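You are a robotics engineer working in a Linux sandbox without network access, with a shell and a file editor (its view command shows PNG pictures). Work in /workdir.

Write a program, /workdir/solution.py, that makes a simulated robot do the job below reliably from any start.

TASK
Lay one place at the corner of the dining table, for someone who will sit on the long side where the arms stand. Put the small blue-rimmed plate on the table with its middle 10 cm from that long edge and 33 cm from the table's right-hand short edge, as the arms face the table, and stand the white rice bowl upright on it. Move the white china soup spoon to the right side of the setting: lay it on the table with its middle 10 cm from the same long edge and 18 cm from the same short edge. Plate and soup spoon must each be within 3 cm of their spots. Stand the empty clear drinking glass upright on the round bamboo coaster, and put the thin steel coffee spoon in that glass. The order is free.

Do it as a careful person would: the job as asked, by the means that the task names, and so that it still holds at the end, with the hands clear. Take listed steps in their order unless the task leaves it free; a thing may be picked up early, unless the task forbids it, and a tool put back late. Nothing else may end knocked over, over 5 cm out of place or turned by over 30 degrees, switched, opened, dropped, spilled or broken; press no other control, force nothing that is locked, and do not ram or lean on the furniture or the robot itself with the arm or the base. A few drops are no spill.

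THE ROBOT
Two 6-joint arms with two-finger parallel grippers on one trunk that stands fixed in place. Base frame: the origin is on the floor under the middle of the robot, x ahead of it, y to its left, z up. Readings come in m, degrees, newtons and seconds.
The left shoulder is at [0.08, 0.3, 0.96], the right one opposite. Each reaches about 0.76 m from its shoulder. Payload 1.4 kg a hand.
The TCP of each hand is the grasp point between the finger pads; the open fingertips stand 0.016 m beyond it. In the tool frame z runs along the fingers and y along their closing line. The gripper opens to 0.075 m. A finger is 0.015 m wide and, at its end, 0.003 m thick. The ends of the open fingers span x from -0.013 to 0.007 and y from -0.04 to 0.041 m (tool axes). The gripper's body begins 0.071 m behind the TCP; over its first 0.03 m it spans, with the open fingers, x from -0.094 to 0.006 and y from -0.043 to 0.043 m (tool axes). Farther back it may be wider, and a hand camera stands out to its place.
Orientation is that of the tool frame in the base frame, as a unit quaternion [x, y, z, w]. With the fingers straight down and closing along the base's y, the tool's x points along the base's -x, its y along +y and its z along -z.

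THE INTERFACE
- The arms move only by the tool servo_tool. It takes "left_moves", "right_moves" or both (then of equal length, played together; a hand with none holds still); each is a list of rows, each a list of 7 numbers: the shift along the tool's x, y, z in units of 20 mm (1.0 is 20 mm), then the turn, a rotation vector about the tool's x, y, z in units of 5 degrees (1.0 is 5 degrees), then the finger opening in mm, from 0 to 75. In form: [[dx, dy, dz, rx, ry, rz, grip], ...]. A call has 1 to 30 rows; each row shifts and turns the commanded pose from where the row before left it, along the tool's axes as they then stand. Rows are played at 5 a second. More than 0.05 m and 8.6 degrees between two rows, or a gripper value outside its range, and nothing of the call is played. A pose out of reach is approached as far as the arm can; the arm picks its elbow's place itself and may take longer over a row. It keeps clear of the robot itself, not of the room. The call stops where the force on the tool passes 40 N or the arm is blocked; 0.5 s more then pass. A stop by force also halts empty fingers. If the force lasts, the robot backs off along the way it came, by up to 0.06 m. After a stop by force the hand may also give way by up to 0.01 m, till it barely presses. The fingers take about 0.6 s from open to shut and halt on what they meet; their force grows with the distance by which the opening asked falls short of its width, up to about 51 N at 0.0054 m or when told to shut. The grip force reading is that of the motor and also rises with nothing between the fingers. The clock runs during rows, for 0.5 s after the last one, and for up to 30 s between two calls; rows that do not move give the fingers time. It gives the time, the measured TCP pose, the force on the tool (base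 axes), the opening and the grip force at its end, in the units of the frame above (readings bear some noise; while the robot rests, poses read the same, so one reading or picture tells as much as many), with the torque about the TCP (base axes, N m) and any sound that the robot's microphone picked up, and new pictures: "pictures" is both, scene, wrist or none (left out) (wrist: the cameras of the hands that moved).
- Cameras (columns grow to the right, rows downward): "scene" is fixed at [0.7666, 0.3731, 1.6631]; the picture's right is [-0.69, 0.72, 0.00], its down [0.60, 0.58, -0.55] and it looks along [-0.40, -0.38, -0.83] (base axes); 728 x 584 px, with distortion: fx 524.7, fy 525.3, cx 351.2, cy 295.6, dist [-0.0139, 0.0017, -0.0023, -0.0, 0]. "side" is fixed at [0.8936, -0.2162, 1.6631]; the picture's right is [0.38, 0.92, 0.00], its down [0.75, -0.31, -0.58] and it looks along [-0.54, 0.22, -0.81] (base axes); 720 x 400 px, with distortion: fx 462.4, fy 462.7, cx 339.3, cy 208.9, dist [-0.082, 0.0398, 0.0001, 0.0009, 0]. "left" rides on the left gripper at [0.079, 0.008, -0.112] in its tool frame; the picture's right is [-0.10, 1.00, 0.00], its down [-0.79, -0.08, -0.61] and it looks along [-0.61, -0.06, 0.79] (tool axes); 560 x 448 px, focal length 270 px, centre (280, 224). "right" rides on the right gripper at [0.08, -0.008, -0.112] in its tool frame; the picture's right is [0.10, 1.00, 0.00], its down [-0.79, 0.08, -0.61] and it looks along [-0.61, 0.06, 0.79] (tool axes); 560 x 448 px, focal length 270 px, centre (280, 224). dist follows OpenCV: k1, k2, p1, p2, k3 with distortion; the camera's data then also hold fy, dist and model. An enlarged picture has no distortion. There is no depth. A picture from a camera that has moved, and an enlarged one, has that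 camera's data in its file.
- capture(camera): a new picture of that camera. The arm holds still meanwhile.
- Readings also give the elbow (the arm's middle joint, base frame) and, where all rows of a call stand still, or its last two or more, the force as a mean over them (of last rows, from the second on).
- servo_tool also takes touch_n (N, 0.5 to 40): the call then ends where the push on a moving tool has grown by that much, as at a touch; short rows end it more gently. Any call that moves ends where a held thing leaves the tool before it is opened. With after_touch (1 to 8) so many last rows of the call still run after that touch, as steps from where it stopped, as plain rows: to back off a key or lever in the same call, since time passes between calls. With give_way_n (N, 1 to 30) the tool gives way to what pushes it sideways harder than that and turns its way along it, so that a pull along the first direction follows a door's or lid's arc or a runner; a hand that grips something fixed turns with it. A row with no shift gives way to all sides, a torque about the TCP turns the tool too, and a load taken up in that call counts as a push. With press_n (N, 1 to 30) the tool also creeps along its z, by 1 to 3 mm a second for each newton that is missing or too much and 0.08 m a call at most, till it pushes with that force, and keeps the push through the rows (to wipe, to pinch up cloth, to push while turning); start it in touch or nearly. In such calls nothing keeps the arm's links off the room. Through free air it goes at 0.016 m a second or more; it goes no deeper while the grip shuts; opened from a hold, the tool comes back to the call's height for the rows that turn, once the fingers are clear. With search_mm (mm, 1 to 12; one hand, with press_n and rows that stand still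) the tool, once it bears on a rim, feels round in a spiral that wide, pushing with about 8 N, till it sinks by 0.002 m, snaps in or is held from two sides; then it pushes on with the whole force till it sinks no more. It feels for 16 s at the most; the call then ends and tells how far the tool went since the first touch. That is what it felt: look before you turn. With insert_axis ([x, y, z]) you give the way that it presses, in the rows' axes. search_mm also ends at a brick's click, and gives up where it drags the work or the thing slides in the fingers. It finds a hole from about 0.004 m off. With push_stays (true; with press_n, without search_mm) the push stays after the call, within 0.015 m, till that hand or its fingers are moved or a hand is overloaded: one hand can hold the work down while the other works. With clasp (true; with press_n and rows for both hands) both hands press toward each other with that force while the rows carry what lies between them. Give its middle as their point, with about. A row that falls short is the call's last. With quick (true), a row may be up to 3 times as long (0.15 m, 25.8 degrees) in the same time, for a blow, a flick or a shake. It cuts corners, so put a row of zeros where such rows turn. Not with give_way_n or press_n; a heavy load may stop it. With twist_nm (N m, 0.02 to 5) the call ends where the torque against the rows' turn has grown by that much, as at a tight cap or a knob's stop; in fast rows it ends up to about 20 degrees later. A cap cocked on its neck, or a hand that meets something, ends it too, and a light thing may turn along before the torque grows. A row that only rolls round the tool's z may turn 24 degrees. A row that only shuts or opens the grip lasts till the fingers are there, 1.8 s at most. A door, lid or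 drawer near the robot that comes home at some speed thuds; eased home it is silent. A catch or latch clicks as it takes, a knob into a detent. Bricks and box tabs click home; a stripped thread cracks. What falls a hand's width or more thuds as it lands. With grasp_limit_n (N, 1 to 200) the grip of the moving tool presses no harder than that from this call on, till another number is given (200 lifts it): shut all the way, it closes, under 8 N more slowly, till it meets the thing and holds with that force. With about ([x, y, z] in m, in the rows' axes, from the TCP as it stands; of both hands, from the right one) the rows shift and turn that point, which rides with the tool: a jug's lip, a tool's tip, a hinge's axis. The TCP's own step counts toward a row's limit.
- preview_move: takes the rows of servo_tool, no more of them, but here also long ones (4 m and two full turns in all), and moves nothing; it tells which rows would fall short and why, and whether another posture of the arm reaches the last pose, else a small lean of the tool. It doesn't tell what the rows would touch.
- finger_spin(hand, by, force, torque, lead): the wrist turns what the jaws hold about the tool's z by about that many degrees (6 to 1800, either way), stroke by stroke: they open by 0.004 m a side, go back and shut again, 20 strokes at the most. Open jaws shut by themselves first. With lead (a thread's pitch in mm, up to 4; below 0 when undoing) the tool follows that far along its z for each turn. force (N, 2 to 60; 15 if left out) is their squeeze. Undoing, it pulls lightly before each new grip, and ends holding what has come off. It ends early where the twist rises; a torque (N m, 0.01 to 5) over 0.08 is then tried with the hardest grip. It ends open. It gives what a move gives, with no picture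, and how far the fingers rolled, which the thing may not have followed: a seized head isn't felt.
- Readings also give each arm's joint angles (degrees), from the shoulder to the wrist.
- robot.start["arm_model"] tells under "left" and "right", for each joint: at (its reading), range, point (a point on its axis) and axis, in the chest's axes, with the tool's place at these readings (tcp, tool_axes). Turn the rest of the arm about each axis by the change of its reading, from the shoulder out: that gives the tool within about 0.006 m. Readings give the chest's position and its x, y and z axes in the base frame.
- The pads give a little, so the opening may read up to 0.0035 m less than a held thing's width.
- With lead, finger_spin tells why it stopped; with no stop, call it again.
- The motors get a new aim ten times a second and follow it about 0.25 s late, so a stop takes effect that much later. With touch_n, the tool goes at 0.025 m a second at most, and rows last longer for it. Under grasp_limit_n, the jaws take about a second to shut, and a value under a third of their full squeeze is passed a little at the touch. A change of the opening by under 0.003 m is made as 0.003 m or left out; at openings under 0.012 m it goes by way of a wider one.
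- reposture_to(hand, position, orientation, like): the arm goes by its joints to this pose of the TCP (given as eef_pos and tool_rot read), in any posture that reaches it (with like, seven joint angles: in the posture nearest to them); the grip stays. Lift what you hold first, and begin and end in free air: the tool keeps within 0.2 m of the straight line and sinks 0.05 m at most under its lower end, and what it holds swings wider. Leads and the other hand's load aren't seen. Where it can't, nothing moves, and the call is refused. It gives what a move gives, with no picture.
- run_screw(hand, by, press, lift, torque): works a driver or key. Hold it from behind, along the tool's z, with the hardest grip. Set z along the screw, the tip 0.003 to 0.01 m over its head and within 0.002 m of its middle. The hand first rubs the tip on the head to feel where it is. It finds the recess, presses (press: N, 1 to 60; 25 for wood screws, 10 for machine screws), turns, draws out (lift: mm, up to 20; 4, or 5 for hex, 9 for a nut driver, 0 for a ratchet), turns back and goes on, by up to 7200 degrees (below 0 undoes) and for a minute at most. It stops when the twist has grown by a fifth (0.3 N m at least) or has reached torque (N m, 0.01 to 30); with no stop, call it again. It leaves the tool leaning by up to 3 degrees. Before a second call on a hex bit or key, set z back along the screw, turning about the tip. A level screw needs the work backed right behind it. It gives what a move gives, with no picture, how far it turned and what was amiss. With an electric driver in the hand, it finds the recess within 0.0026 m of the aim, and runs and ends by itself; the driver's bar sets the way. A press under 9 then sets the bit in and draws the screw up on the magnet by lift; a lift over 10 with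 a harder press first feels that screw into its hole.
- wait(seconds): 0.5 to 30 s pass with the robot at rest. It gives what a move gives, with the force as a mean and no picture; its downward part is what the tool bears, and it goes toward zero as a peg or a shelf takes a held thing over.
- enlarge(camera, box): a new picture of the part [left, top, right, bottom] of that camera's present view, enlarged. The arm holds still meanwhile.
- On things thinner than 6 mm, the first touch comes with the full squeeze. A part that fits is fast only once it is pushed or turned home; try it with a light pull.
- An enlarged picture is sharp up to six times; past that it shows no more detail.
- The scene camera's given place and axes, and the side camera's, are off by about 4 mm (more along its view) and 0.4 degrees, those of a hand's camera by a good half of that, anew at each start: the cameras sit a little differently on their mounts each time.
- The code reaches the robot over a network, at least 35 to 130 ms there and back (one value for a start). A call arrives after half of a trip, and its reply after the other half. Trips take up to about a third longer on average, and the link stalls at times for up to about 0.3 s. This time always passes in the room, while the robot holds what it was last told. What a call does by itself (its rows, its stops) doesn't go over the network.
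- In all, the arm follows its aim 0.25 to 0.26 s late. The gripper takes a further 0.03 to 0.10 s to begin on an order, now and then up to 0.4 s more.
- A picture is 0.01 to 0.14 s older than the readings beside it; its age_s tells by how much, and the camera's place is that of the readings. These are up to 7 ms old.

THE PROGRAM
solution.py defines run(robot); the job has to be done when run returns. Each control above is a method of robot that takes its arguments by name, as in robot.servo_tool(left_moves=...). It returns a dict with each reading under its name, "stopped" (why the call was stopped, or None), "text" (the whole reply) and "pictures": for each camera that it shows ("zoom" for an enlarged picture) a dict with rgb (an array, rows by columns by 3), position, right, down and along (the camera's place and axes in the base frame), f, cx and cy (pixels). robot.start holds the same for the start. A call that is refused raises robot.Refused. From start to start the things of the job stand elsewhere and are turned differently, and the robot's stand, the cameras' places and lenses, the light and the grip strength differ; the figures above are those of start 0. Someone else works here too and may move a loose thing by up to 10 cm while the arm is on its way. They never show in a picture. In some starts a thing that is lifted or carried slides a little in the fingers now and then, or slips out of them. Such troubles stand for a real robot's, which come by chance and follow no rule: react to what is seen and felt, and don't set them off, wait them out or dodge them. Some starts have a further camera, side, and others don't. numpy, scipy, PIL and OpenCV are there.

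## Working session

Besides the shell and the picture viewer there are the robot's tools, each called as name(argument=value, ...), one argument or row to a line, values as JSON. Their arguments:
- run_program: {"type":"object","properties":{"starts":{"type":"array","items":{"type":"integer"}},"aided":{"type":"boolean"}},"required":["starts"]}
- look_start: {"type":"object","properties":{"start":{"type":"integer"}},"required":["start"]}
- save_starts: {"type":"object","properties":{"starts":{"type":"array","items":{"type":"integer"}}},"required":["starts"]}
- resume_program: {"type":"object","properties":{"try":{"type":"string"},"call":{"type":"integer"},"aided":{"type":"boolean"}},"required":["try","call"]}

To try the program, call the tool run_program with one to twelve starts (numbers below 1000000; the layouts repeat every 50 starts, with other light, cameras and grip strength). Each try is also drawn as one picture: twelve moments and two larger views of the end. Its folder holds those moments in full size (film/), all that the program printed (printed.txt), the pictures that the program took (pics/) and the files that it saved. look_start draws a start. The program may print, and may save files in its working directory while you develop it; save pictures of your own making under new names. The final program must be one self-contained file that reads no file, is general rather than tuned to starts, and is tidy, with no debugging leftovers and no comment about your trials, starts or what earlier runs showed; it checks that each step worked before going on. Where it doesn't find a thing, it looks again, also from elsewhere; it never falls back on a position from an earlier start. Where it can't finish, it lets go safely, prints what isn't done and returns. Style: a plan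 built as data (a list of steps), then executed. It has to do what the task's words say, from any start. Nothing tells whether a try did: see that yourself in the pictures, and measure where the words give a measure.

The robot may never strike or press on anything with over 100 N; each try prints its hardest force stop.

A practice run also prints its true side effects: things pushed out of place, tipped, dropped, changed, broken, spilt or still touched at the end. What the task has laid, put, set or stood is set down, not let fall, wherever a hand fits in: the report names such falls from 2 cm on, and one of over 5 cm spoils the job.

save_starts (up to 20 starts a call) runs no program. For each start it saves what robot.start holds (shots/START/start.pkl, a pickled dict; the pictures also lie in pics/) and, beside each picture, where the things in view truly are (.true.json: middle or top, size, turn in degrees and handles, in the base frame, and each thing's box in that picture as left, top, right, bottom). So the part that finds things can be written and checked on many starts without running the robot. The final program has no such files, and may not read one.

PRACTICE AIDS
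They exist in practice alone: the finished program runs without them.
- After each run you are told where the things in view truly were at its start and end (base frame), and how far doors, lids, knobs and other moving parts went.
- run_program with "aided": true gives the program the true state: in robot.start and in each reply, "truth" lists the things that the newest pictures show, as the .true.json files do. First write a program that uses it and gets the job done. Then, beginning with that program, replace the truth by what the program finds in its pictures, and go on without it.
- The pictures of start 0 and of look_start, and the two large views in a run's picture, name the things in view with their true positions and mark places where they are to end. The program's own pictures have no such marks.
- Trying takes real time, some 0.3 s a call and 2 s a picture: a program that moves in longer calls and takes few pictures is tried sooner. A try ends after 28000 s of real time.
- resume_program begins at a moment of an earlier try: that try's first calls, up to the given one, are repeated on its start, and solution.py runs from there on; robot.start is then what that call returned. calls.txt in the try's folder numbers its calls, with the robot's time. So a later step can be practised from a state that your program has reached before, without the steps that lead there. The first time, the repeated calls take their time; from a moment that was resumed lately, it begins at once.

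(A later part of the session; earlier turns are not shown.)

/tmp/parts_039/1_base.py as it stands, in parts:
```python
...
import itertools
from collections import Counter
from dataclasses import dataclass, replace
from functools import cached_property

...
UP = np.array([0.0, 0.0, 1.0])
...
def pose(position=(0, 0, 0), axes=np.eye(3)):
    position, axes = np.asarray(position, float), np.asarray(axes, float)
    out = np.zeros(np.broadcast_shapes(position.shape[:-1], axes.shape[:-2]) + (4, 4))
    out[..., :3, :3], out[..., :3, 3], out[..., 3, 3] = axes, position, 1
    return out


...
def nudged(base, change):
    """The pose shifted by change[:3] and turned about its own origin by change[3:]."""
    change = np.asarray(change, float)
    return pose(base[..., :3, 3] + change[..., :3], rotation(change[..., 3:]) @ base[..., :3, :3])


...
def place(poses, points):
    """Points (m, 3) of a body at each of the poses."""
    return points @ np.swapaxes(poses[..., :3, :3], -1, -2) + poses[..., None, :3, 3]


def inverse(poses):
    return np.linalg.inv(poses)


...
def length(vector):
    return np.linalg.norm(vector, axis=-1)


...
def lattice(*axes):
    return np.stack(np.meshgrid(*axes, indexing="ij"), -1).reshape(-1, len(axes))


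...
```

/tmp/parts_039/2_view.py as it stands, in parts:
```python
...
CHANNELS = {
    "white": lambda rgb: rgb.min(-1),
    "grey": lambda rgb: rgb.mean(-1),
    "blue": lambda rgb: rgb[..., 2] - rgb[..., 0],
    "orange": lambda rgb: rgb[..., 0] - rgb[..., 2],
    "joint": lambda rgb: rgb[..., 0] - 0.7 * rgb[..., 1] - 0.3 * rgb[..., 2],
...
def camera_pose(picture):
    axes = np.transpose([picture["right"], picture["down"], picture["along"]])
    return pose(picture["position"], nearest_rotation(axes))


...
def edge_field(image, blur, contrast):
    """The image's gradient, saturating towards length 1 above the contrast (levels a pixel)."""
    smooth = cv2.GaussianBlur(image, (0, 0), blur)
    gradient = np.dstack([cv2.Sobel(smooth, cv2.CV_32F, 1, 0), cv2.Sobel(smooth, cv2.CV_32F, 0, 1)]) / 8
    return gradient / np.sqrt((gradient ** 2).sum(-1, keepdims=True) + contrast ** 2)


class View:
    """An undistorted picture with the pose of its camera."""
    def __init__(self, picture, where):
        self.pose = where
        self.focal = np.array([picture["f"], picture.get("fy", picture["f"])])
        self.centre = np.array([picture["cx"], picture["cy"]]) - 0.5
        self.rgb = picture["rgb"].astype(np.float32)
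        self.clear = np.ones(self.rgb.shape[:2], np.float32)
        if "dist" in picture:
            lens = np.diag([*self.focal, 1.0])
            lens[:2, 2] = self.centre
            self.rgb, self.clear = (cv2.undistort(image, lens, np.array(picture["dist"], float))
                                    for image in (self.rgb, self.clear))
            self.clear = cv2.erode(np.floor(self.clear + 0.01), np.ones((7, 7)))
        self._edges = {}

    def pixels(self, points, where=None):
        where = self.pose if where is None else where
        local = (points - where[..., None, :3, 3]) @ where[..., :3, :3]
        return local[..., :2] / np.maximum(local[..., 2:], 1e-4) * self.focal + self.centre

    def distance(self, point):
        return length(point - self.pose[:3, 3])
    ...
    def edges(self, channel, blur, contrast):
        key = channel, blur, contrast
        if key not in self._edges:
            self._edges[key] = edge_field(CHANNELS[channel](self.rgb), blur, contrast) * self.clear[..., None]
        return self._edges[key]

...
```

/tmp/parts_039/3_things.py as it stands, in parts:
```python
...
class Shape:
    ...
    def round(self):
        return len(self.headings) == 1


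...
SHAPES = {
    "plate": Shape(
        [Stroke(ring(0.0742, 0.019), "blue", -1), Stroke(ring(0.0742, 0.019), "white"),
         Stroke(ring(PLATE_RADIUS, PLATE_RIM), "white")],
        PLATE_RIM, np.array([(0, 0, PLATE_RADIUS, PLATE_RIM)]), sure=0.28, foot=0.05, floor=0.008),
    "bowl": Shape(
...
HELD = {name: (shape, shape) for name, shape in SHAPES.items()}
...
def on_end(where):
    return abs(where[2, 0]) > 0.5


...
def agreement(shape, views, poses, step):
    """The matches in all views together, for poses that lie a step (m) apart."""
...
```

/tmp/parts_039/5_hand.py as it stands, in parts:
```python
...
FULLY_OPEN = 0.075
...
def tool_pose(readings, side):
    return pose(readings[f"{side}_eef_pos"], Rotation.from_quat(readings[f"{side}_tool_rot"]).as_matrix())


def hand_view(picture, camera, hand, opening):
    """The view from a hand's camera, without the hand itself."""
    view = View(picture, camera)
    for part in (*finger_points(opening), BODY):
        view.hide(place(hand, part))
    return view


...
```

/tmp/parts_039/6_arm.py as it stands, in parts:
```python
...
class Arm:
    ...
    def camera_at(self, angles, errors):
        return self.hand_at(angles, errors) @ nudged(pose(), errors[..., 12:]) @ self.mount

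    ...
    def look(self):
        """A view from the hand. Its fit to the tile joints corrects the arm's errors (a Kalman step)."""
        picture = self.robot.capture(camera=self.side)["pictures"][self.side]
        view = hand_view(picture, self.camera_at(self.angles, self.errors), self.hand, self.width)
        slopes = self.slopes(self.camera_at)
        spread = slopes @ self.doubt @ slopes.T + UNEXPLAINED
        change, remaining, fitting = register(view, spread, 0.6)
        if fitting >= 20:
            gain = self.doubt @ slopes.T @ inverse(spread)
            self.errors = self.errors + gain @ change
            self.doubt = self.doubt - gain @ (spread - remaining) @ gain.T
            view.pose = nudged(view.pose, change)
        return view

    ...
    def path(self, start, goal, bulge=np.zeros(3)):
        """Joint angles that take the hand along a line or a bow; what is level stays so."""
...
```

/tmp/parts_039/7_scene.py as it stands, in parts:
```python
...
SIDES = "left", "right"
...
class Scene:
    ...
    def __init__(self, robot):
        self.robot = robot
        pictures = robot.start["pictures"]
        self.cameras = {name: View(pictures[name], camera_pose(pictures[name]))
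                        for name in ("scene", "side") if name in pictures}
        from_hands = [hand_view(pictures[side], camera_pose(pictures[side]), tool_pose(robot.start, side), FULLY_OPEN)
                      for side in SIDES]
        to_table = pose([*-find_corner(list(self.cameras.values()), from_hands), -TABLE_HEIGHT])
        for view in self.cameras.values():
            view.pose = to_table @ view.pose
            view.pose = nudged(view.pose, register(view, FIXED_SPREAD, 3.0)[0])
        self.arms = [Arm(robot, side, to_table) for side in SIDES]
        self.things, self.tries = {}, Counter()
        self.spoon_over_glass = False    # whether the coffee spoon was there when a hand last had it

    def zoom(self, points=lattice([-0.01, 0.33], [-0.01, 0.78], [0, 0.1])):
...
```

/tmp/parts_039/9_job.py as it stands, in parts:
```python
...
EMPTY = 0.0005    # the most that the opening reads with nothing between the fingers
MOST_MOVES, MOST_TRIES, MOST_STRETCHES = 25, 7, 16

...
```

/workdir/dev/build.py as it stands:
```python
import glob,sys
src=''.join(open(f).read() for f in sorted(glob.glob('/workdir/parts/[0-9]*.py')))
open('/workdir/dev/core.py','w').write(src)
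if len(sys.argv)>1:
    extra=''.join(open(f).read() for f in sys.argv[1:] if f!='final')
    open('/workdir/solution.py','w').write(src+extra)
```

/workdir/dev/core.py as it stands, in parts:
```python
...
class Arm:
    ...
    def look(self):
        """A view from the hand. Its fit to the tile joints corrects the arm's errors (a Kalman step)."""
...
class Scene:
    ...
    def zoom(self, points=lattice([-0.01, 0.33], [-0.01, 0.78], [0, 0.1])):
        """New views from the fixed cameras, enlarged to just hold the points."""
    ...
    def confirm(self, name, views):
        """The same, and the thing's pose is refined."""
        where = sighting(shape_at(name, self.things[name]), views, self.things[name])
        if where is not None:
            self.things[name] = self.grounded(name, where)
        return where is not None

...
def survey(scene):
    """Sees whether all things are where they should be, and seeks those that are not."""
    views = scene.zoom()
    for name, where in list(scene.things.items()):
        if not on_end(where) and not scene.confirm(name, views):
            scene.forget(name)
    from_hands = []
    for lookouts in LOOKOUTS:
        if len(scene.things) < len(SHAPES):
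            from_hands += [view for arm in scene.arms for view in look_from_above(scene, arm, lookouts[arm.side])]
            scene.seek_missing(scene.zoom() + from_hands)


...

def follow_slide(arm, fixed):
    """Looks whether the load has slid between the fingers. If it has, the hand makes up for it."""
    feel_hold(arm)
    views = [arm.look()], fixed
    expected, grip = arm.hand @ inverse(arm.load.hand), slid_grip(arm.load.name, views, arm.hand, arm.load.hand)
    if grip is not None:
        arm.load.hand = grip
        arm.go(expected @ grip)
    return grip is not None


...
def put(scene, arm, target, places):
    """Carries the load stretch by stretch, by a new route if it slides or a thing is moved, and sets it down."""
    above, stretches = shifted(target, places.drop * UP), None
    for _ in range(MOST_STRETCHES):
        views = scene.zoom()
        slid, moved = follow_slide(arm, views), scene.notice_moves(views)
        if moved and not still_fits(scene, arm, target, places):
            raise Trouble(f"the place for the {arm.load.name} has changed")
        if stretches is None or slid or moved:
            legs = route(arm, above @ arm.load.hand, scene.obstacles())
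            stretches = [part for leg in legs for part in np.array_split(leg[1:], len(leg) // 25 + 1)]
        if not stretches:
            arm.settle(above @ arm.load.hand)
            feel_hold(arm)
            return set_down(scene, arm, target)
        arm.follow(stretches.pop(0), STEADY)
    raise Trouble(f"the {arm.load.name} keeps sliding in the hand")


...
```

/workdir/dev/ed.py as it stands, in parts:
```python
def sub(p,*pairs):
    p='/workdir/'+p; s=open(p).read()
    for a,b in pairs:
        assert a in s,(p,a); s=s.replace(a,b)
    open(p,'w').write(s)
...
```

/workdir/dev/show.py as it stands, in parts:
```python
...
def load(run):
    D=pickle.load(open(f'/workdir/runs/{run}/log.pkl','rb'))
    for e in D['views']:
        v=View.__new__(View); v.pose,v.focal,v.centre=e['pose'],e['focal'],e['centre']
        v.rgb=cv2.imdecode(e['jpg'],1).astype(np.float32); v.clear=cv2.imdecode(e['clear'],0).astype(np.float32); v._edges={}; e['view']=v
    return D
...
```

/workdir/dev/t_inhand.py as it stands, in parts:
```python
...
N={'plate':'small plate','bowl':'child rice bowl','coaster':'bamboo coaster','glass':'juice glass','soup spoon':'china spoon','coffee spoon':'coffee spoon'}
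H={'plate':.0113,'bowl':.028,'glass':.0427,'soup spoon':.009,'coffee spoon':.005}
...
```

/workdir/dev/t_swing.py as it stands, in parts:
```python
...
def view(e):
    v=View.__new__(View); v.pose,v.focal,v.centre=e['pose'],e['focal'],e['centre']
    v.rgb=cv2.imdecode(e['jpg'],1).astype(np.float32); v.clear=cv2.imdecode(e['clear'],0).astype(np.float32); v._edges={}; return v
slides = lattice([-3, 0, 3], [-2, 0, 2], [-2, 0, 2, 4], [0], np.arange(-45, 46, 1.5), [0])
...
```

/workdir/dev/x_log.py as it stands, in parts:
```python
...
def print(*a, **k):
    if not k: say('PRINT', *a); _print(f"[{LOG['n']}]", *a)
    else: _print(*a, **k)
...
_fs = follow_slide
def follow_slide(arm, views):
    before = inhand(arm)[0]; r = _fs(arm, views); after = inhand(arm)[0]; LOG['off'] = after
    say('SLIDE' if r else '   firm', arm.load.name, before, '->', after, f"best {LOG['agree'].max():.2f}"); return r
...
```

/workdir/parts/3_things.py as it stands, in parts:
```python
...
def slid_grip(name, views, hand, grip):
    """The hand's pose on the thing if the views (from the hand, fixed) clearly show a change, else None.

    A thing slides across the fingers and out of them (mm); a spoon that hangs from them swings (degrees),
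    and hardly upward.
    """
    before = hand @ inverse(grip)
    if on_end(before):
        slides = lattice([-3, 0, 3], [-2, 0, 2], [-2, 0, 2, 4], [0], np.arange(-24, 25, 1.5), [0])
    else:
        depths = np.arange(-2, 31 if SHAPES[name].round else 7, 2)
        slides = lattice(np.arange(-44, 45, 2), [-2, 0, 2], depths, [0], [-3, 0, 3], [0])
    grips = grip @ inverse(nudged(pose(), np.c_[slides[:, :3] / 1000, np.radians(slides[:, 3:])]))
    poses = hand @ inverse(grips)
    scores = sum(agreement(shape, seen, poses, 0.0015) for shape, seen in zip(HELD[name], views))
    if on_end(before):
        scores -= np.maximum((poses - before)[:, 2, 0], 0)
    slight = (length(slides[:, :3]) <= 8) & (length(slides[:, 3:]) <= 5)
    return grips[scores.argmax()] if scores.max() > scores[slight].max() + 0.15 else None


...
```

```bash
cd /workdir && python - <<'E'
import sys; sys.path.insert(0,'dev')
from ed import *
sub('parts/2_view.py',
('''            self.clear = cv2.erode(np.floor(self.clear + 0.01), np.ones((7, 7)))
        self._edges = {}
''','''            self.clear = cv2.erode(np.floor(self.clear + 0.01), np.ones((7, 7)))
        self.backdrop, self._edges = None, {}

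    def against(self, backdrop):
        """A copy that leaves out the edges of the backdrop, which is an older view of the same part."""
        view = copy(self)
        view.clear, view.backdrop, view._edges = self.clear.copy(), backdrop, {}
        return view
'''),
('''            self._edges[key] = edge_field(CHANNELS[channel](self.rgb), blur, contrast) * self.clear[..., None]
''','''            image, share = CHANNELS[channel](self.rgb), self.clear
            field = edge_field(image, blur, contrast)
            if self.backdrop:
                new = edge_field(image - CHANNELS[channel](self.backdrop.rgb), blur, contrast)
                share = share * np.minimum(length(new) / (length(field) + 1e-6), 1)
            self._edges[key] = field * share[..., None]
'''))
sub('parts/1_base.py',('from collections import Counter\n','from collections import Counter\nfrom copy import copy\n'))
sub('parts/5_hand.py',
('''def hand_view(picture, camera, hand, opening):
    """The view from a hand's camera, without the hand itself."""
    view = View(picture, camera)
    for part''','''def without_hand(view, hand, opening):
    """The view, with the fingers and the gripper's body left out."""
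    for part'''))
sub('parts/6_arm.py',('hand_view(picture, self.camera_at(self.angles, self.errors), self.hand, self.width)','without_hand(View(picture, self.camera_at(self.angles, self.errors)), self.hand, self.width)'))
sub('parts/7_scene.py',
('''        from_hands = [hand_view(pictures[side], camera_pose(pictures[side]), tool_pose(robot.start, side), FULLY_OPEN)
                      for side in SIDES]
''','''        from_hands = [without_hand(View(pictures[side], camera_pose(pictures[side])), tool_pose(robot.start, side),
                                   FULLY_OPEN) for side in SIDES]
'''),
('''        self.things, self.tries = {}, Counter()
''','''        self.things, self.tries = {}, Counter()
        self.backdrops = []              # the fixed cameras' last views with both hands parked
'''))
sub('parts/3_things.py',
('''    A thing slides across the fingers and out of them (mm); a spoon that hangs from them swings (degrees),
    and hardly upward.
    """
    before = hand @ inverse(grip)
    if on_end(before):
''','''    A thing slides across the fingers and out of them (mm); a spoon that hangs from them swings (degrees).
    """
    if on_end(hand @ inverse(grip)):
'''),
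('''    poses = hand @ inverse(grips)
    scores = sum(agreement(shape, seen, poses, 0.0015) for shape, seen in zip(HELD[name], views))
    if on_end(before):
        scores -= np.maximum((poses - before)[:, 2, 0], 0)
''','''    scores = sum(agreement(shape, seen, hand @ inverse(grips), 0.0015) for shape, seen in zip(HELD[name], views))
'''))
E
sed -i 's/v._edges={}/v._edges={}; v.backdrop=None/' dev/show.py dev/t_swing.py; grep -l hand_view dev/*.py | tr '\n' ' '; python dev/build.py; cat > dev/t_slide.py <<'E'
"""offline: how near the slide detector comes to a false alarm, and how often it sees a made-up slide; plain against masked views"""
import sys,glob,pickle; sys.path.insert(0,'/workdir/dev')
from t_inhand import *
def view(e):
    v=View.__new__(View); v.pose,v.focal,v.centre=e['pose'],e['focal'],e['centre']
    v.rgb=cv2.imdecode(e['jpg'],1).astype(np.float32); v.clear=cv2.imdecode(e['clear'],0).astype(np.float32); v._edges={}; v.backdrop=None; return v
res={}
for pat in sys.argv[1:]:
  for run in sorted(glob.glob(f'/workdir/runs/{pat}*/log.pkl')):
    run=run.split('/')[-2]
    D=pickle.load(open(f'/workdir/runs/{run}/log.pkl','rb')); c=np.r_[D['corner'],.76]; V=D['views']
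    for i,e in enumerate(V):
        if not e['tag'].startswith('look follow'): continue
        zs=[z for z in V[max(0,i-2):i] if z['tag'].startswith('zoom put')]
        for side,(T,ld,w) in e['hands'].items():
            if not ld or not zs or w<.001: continue
            name,grip=ld; end=on_end(T@inverse(grip)); true=np.array(e['truth'][N[name]]['centre'])-c
            if length(place(T@inverse(grip),H[name]*UP[None])[0]-true)>.0055: continue
            if end: sl=lattice([-3,0,3],[-2,0,2],[-2,0,2,4],[0],np.arange(-24,25,1.5),[0]); k=4; off=18; tol=5
            else: sl=lattice(np.arange(-44,45,2),[-2,0,2],np.arange(-2,31 if SHAPES[name].round else 7,2),[0],[-3,0,3],[0]); k=0; off=20; tol=8
            P=T@inverse(grip@inverse(nudged(pose(),np.c_[sl[:,:3]/1000,np.radians(sl[:,3:])])))
            now=[view(z) for z in zs]; back=[view(z) for z in [z for z in V[:i] if z['tag'].startswith('zoom survey')][-len(zs):]]
            h=agreement(HELD[name][0],[view(e)],P,.0015)
            slight=lambda o:(length((sl-np.eye(6)[k]*o)[:,:3])<=8)&(length((sl-np.eye(6)[k]*o)[:,3:])<=5)
            for var,vs in (('plain',now),('masked',[without_hand(v.against(b),T,w) for v,b in zip(now,back)])):
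                s=h+agreement(HELD[name][1],vs,P,.0015); b=s.argmax()
                res.setdefault((name+' on end'*int(end),var),[]).append((s[~slight(0)].max()-s[slight(0)].max(),np.mean([s[b]-s[slight(o)].max()>.15 and slight(0)[b] for o in(-off,off)]),run[1:3]+'_'+run[9:],e['n']))
for key in sorted(res):
    r=sorted(res[key],reverse=True); print(key,len(r),f'seen {np.mean([x[1] for x in r]):.2f}','worst',[(round(float(x[0]),2),x[2],x[3]) for x in r[:3]])
E
time timeout 570 python dev/t_slide.py 035 038 040 036_start3029
```

```text
dev/core.py dev/solution_039.py dev/t_corner.py ('bowl', 'masked') 121 seen 1.00 worst [(-0.12, '35_3013', 205), (-0.13, '35_3007', 208), (-0.15, '35_3013', 214)]
('bowl', 'plain') 121 seen 1.00 worst [(-0.11, '40_41', 184), (-0.13, '35_3007', 208), (-0.14, '35_3015', 160)]
('coffee spoon', 'masked') 94 seen 0.85 worst [(0.06, '38_5022', 76), (0.02, '35_3019', 51), (0.01, '35_4026', 51)]
('coffee spoon', 'plain') 94 seen 0.88 worst [(0.13, '38_5022', 76), (0.05, '35_3019', 51), (0.04, '35_3017', 88)]
('coffee spoon on end', 'masked') 64 seen 0.88 worst [(0.08, '40_40', 106), (0.02, '35_3014', 88), (-0.02, '38_5007', 76)]
('coffee spoon on end', 'plain') 64 seen 0.82 worst [(0.25, '40_40', 106), (0.19, '36_3029', 128), (0.17, '36_3029', 77)]
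('glass', 'masked') 106 seen 0.98 worst [(0.11, '35_3007', 32), (0.02, '35_21', 30), (-0.0, '35_4026', 26)]
('glass', 'plain') 106 seen 0.98 worst [(0.05, '35_3007', 32), (0.0, '35_21', 30), (-0.03, '35_4026', 26)]
('plate', 'masked') 75 seen 1.00 worst [(-0.07, '35_3016', 122), (-0.07, '38_5007', 190), (-0.1, '35_3017', 190)]
('plate', 'plain') 75 seen 1.00 worst [(-0.08, '38_5007', 190), (-0.08, '35_3016', 122), (-0.09, '35_3017', 190)]
('soup spoon', 'masked') 101 seen 0.97 worst [(-0.03, '35_3012', 109), (-0.03, '35_3012', 115), (-0.04, '35_3018', 121)]
('soup spoon', 'plain') 101 seen 0.96 worst [(-0.0, '35_3012', 109), (-0.01, '35_3018', 121), (-0.01, '38_5016', 122)]
real	2m51.717s
user	2m44.253s
sys	0m5.521s
```

```bash
cd /workdir && python - <<'E'
import sys; sys.path.insert(0,'dev')
from ed import *
sub('parts/9_job.py',
('''    views = scene.zoom()
    for name, where in list(scene.things.items()):
        if not on_end(where) and not scene.confirm(name, views):
''','''    scene.backdrops = scene.zoom()
    for name, where in list(scene.things.items()):
        if not on_end(where) and not scene.confirm(name, scene.backdrops):
'''),
('def follow_slide(arm, fixed):','def follow_slide(scene, arm, fixed):'),
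('''    views = [arm.look()], fixed
''','''    if not SHAPES[arm.load.name].round:    # the table's and the fingers' edges look much like a handle's
        fixed = [without_hand(view.against(old), arm.hand, arm.width) for view, old in zip(fixed, scene.backdrops)]
    views = [arm.look()], fixed
'''),
('follow_slide(arm, views)','follow_slide(scene, arm, views)'))
sub('dev/x_log.py',('def follow_slide(arm, views):','def follow_slide(scene, arm, views):'),('r = _fs(arm, views)','r = _fs(scene, arm, views)'))
E
sed -i 's/hand_view(\([^,]*\), \(camera_pose([^)]*)\)/without_hand(View(\1, \2)/' dev/t_corner.py; python dev/build.py; awk 'length>120' dev/core.py | wc -l
cat > solution.py <<'E'
def run(robot):
    s = robot.start
    print(s["right_gripper_width"], s["right_eef_pos"], s["right_tool_rot"])
    r = robot.capture(camera="side")
    print([t for t in r["truth"] if t["name"] == "coffee spoon"])
E
```

```text
0
```

resume_program(
  try="039_start40",
  call=260,
  aided=true,
)

```text
start 40: the program ran to its end; ended at 353 s after 1 calls; force stops 0; side effects: stirrer is still touched; picture: runs/041_start40/film.png
truly, at the start (base frame, m): small plate middle [0.529, 0.24, 0.771], turned 0.0 degrees; dining table top [0.445, 0.67, 0.76], turned 0.0 degrees; child rice bowl middle [0.535, -0.186, 0.788], turned 89.0 degrees; china spoon middle [0.342, 0.201, 0.769], turned 90.0 degrees; juice glass middle [0.367, -0.247, 0.803], turned 16.0 degrees; bamboo coaster middle [0.55, 0.03, 0.763], turned 0.0 degrees; coffee spoon middle [0.448, -0.069, 0.765], turned 88.0 degrees; mangosteen middle [0.66, -0.24, 0.782], turned 0.0 degrees; filled dough ball middle [0.665, 0.22, 0.78], turned 0.0 degrees; stone mortar middle [0.7, 0.38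, 0.796], turned 0.0 degrees; guava middle [0.66, -0.13, 0.793], turned 0.0 degrees; tea cup middle [0.635, 0.08, 0.783], turned 0.0 degrees; tea cup middle [0.635, 0.01, 0.783], turned 80.0 degrees; tea cup middle [0.703, 0.08, 0.783], turned 40.0 degrees; scale needle middle [0.791, -0.15, 0.872], turned to 0.2 degrees (shut 0.0, open 360.0); table gas stove knob middle [0.685, 0.598, 0.808], turned to 0.0 degrees (shut 0.0, open 150.0)
truly, at the end (base frame, m): small plate middle [0.529, 0.24, 0.771], turned 0.0 degrees; dining table top [0.445, 0.67, 0.76], turned 0.0 degrees; child rice bowl middle [0.535, -0.186, 0.788], turned 89.0 degrees; china spoon middle [0.413, -0.15, 0.769], turned 0.0 degrees; juice glass middle [0.552, 0.033, 0.809], turned 52.0 degrees; bamboo coaster middle [0.55, 0.03, 0.763], turned 0.0 degrees; coffee spoon middle [0.531, -0.018, 0.771], turned -168.0 degrees; tea cup middle [0.635, 0.01, 0.783], turned 80.0 degrees; tea cup middle [0.635, 0.08, 0.783], turned 0.0 degrees; guava middle [0.66, -0.13, 0.793], turned 0.0 degrees; tea cup middle [0.703, 0.01, 0.783], turned 120.0 degrees; tea cup middle [0.703, 0.08, 0.783], turned 40.0 degrees; mangosteen middle [0.66, -0.24, 0.782], turned 0.0 degrees; filled dough ball middle [0.665, 0.22, 0.78], turned 0.0 degrees; scale needle middle [0.791, -0.15, 0.872], turned to 0.2 degrees (shut 0.0, open 360.0); dial scale middle [0.88, -0.15, 0.846], turned -90.0 degrees
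truly, parts that move: scale needle turns from 0 (shut) to 360 (open) degrees: 0.2 at the start, 0.2 to 0.2 on the way, 0.2 at the end; table gas stove knob turns from 0 (shut) to 150 (open) degrees: 0 at the start, 0 to 0 on the way, 0 at the end; scale pan slides from -2 (shut) to 22 (open) mm: 0 at the start, 0 to 0 on the way, 0 at the end; gas lock lever turns from 0 (shut) to 90 (open) degrees: 90 at the start, 90 to 90 on the way, 90 at the end
0.0044 [0.4864, -0.0235, 0.7792] [-0.09, 0.936, 0.036, 0.339]
[{'name': 'coffee spoon', 'centre': [0.531, -0.018, 0.771], 'size': [0.15, 0.022, 0.01], 'yaw': -168.0, 'tilt': 122, 'foot_top_z': [0.757, 0.785]}]
```

resume_program(
  try="039_start40",
  call=280,
  aided=true,
)

```text
start 40: the program ran to its end; ended at 378 s after 1 calls; force stops 0; side effects: none; picture: runs/042_start40/film.png
truly, at the start (base frame, m): small plate middle [0.529, 0.24, 0.771], turned 0.0 degrees; dining table top [0.445, 0.67, 0.76], turned 0.0 degrees; child rice bowl middle [0.535, -0.186, 0.788], turned 89.0 degrees; china spoon middle [0.342, 0.201, 0.769], turned 90.0 degrees; juice glass middle [0.367, -0.247, 0.803], turned 16.0 degrees; bamboo coaster middle [0.55, 0.03, 0.763], turned 0.0 degrees; coffee spoon middle [0.448, -0.069, 0.765], turned 88.0 degrees; mangosteen middle [0.66, -0.24, 0.782], turned 0.0 degrees; filled dough ball middle [0.665, 0.22, 0.78], turned 0.0 degrees; stone mortar middle [0.7, 0.38, 0.796], turned 0.0 degrees; guava middle [0.66, -0.13, 0.793], turned 0.0 degrees; tea cup middle [0.635, 0.08, 0.783], turned 0.0 degrees; tea cup middle [0.635, 0.01, 0.783], turned 80.0 degrees; tea cup middle [0.703, 0.08, 0.783], turned 40.0 degrees; scale needle middle [0.791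, -0.15, 0.872], turned to 0.2 degrees (shut 0.0, open 360.0); table gas stove knob middle [0.685, 0.598, 0.808], turned to 0.0 degrees (shut 0.0, open 150.0)
truly, at the end (base frame, m): small plate middle [0.529, 0.24, 0.771], turned 0.0 degrees; dining table top [0.445, 0.67, 0.76], turned 0.0 degrees; child rice bowl middle [0.535, -0.186, 0.788], turned 89.0 degrees; china spoon middle [0.413, -0.15, 0.769], turned 0.0 degrees; juice glass middle [0.552, 0.033, 0.809], turned 52.0 degrees; bamboo coaster middle [0.55, 0.03, 0.763], turned 0.0 degrees; coffee spoon middle [0.437, 0.05, 0.763], turned -123.0 degrees
truly, parts that move: scale needle turns from 0 (shut) to 360 (open) degrees: 0.2 at the start, 0.2 to 0.2 on the way, 0.2 at the end; table gas stove knob turns from 0 (shut) to 150 (open) degrees: 0 at the start, 0 to 0 on the way, 0 at the end
0.0748 [0.3064, -0.4039, 1.0186] [0.187, 0.969, -0.042, 0.153]
[{'name': 'coffee spoon', 'centre': [0.437, 0.05, 0.763], 'size': [0.15, 0.022, 0.01], 'yaw': -123.0, 'tilt': 177, 'foot_top_z': [0.754, 0.771]}]
```

```bash
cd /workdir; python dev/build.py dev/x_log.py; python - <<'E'
import re
L=[l.split() for l in open('/workdir/runs/039_start41/calls.txt')]
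print(len(L), L[0], L[60])
E
grep -n -i -E "stop|left the" runs/039_start41/calls.txt | head; ls runs/039_start41/film
```

```text
453 ['1', '2.8', 's', 'servo_tool'] ['61', '81.6', 's', 'servo_tool']
00_0s.png
01_23s.png
02_59s.png
03_84s.png
04_111s.png
05_143s.png
06_192s.png
07_242s.png
08_304s.png
09_379s.png
10_510s.png
11_615s.png
```

View /workdir/runs/039_start41/film.png

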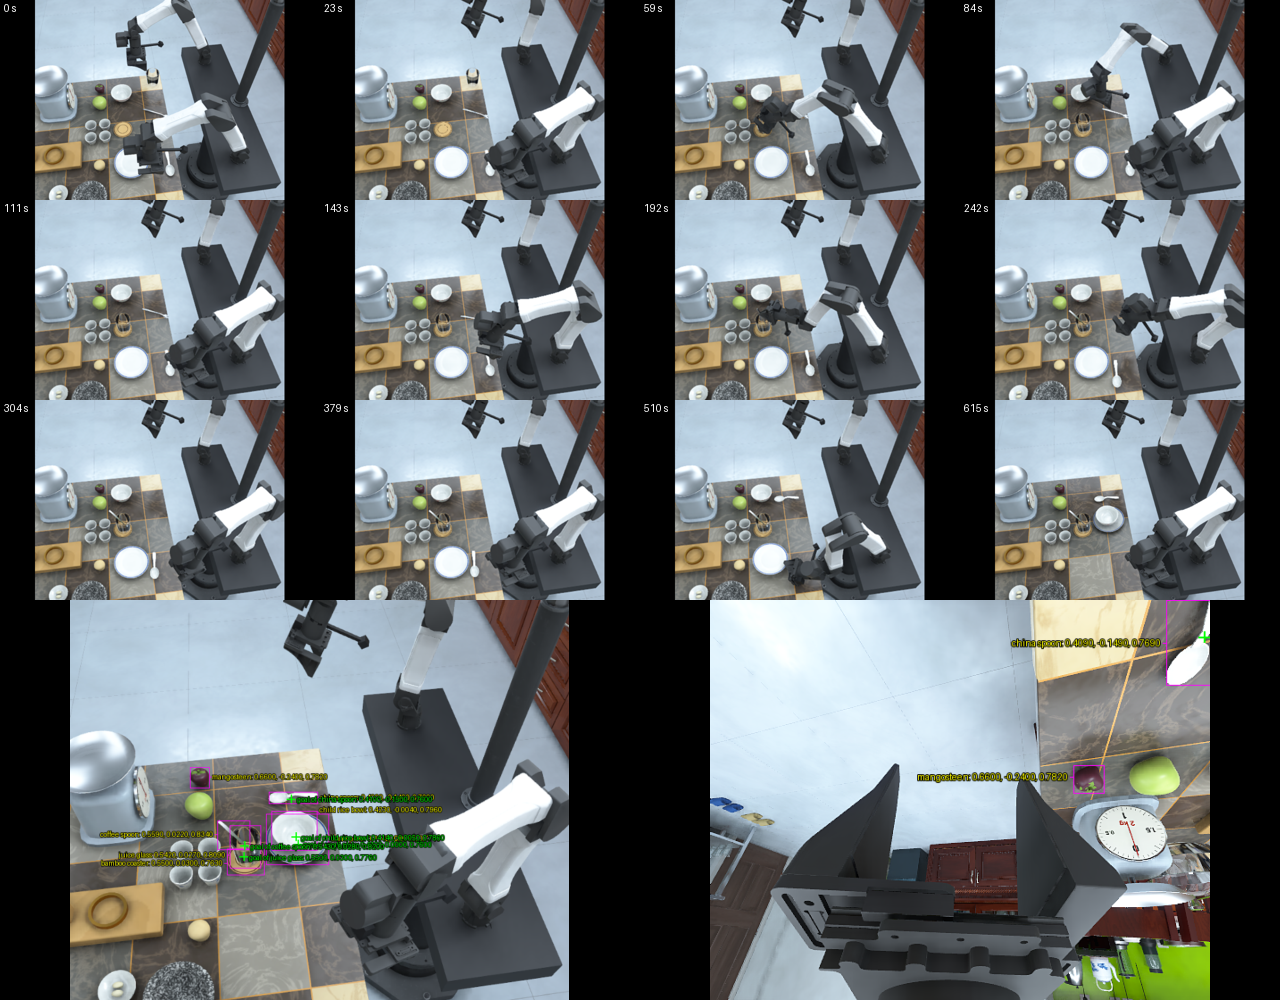

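```bash
cd /workdir && sed -i 's/^MOST_MOVES, MOST_TRIES, MOST_STRETCHES = 25, 7, 16/MOST_MOVES, MOST_TRIES, MOST_STRETCHES = 32, 10, 16/' parts/9_job.py && grep -n "^MOST_MOVES" parts/9_job.py && python dev/build.py dev/x_log.py
```

```text
11:MOST_MOVES, MOST_TRIES, MOST_STRETCHES = 32, 10, 16
```

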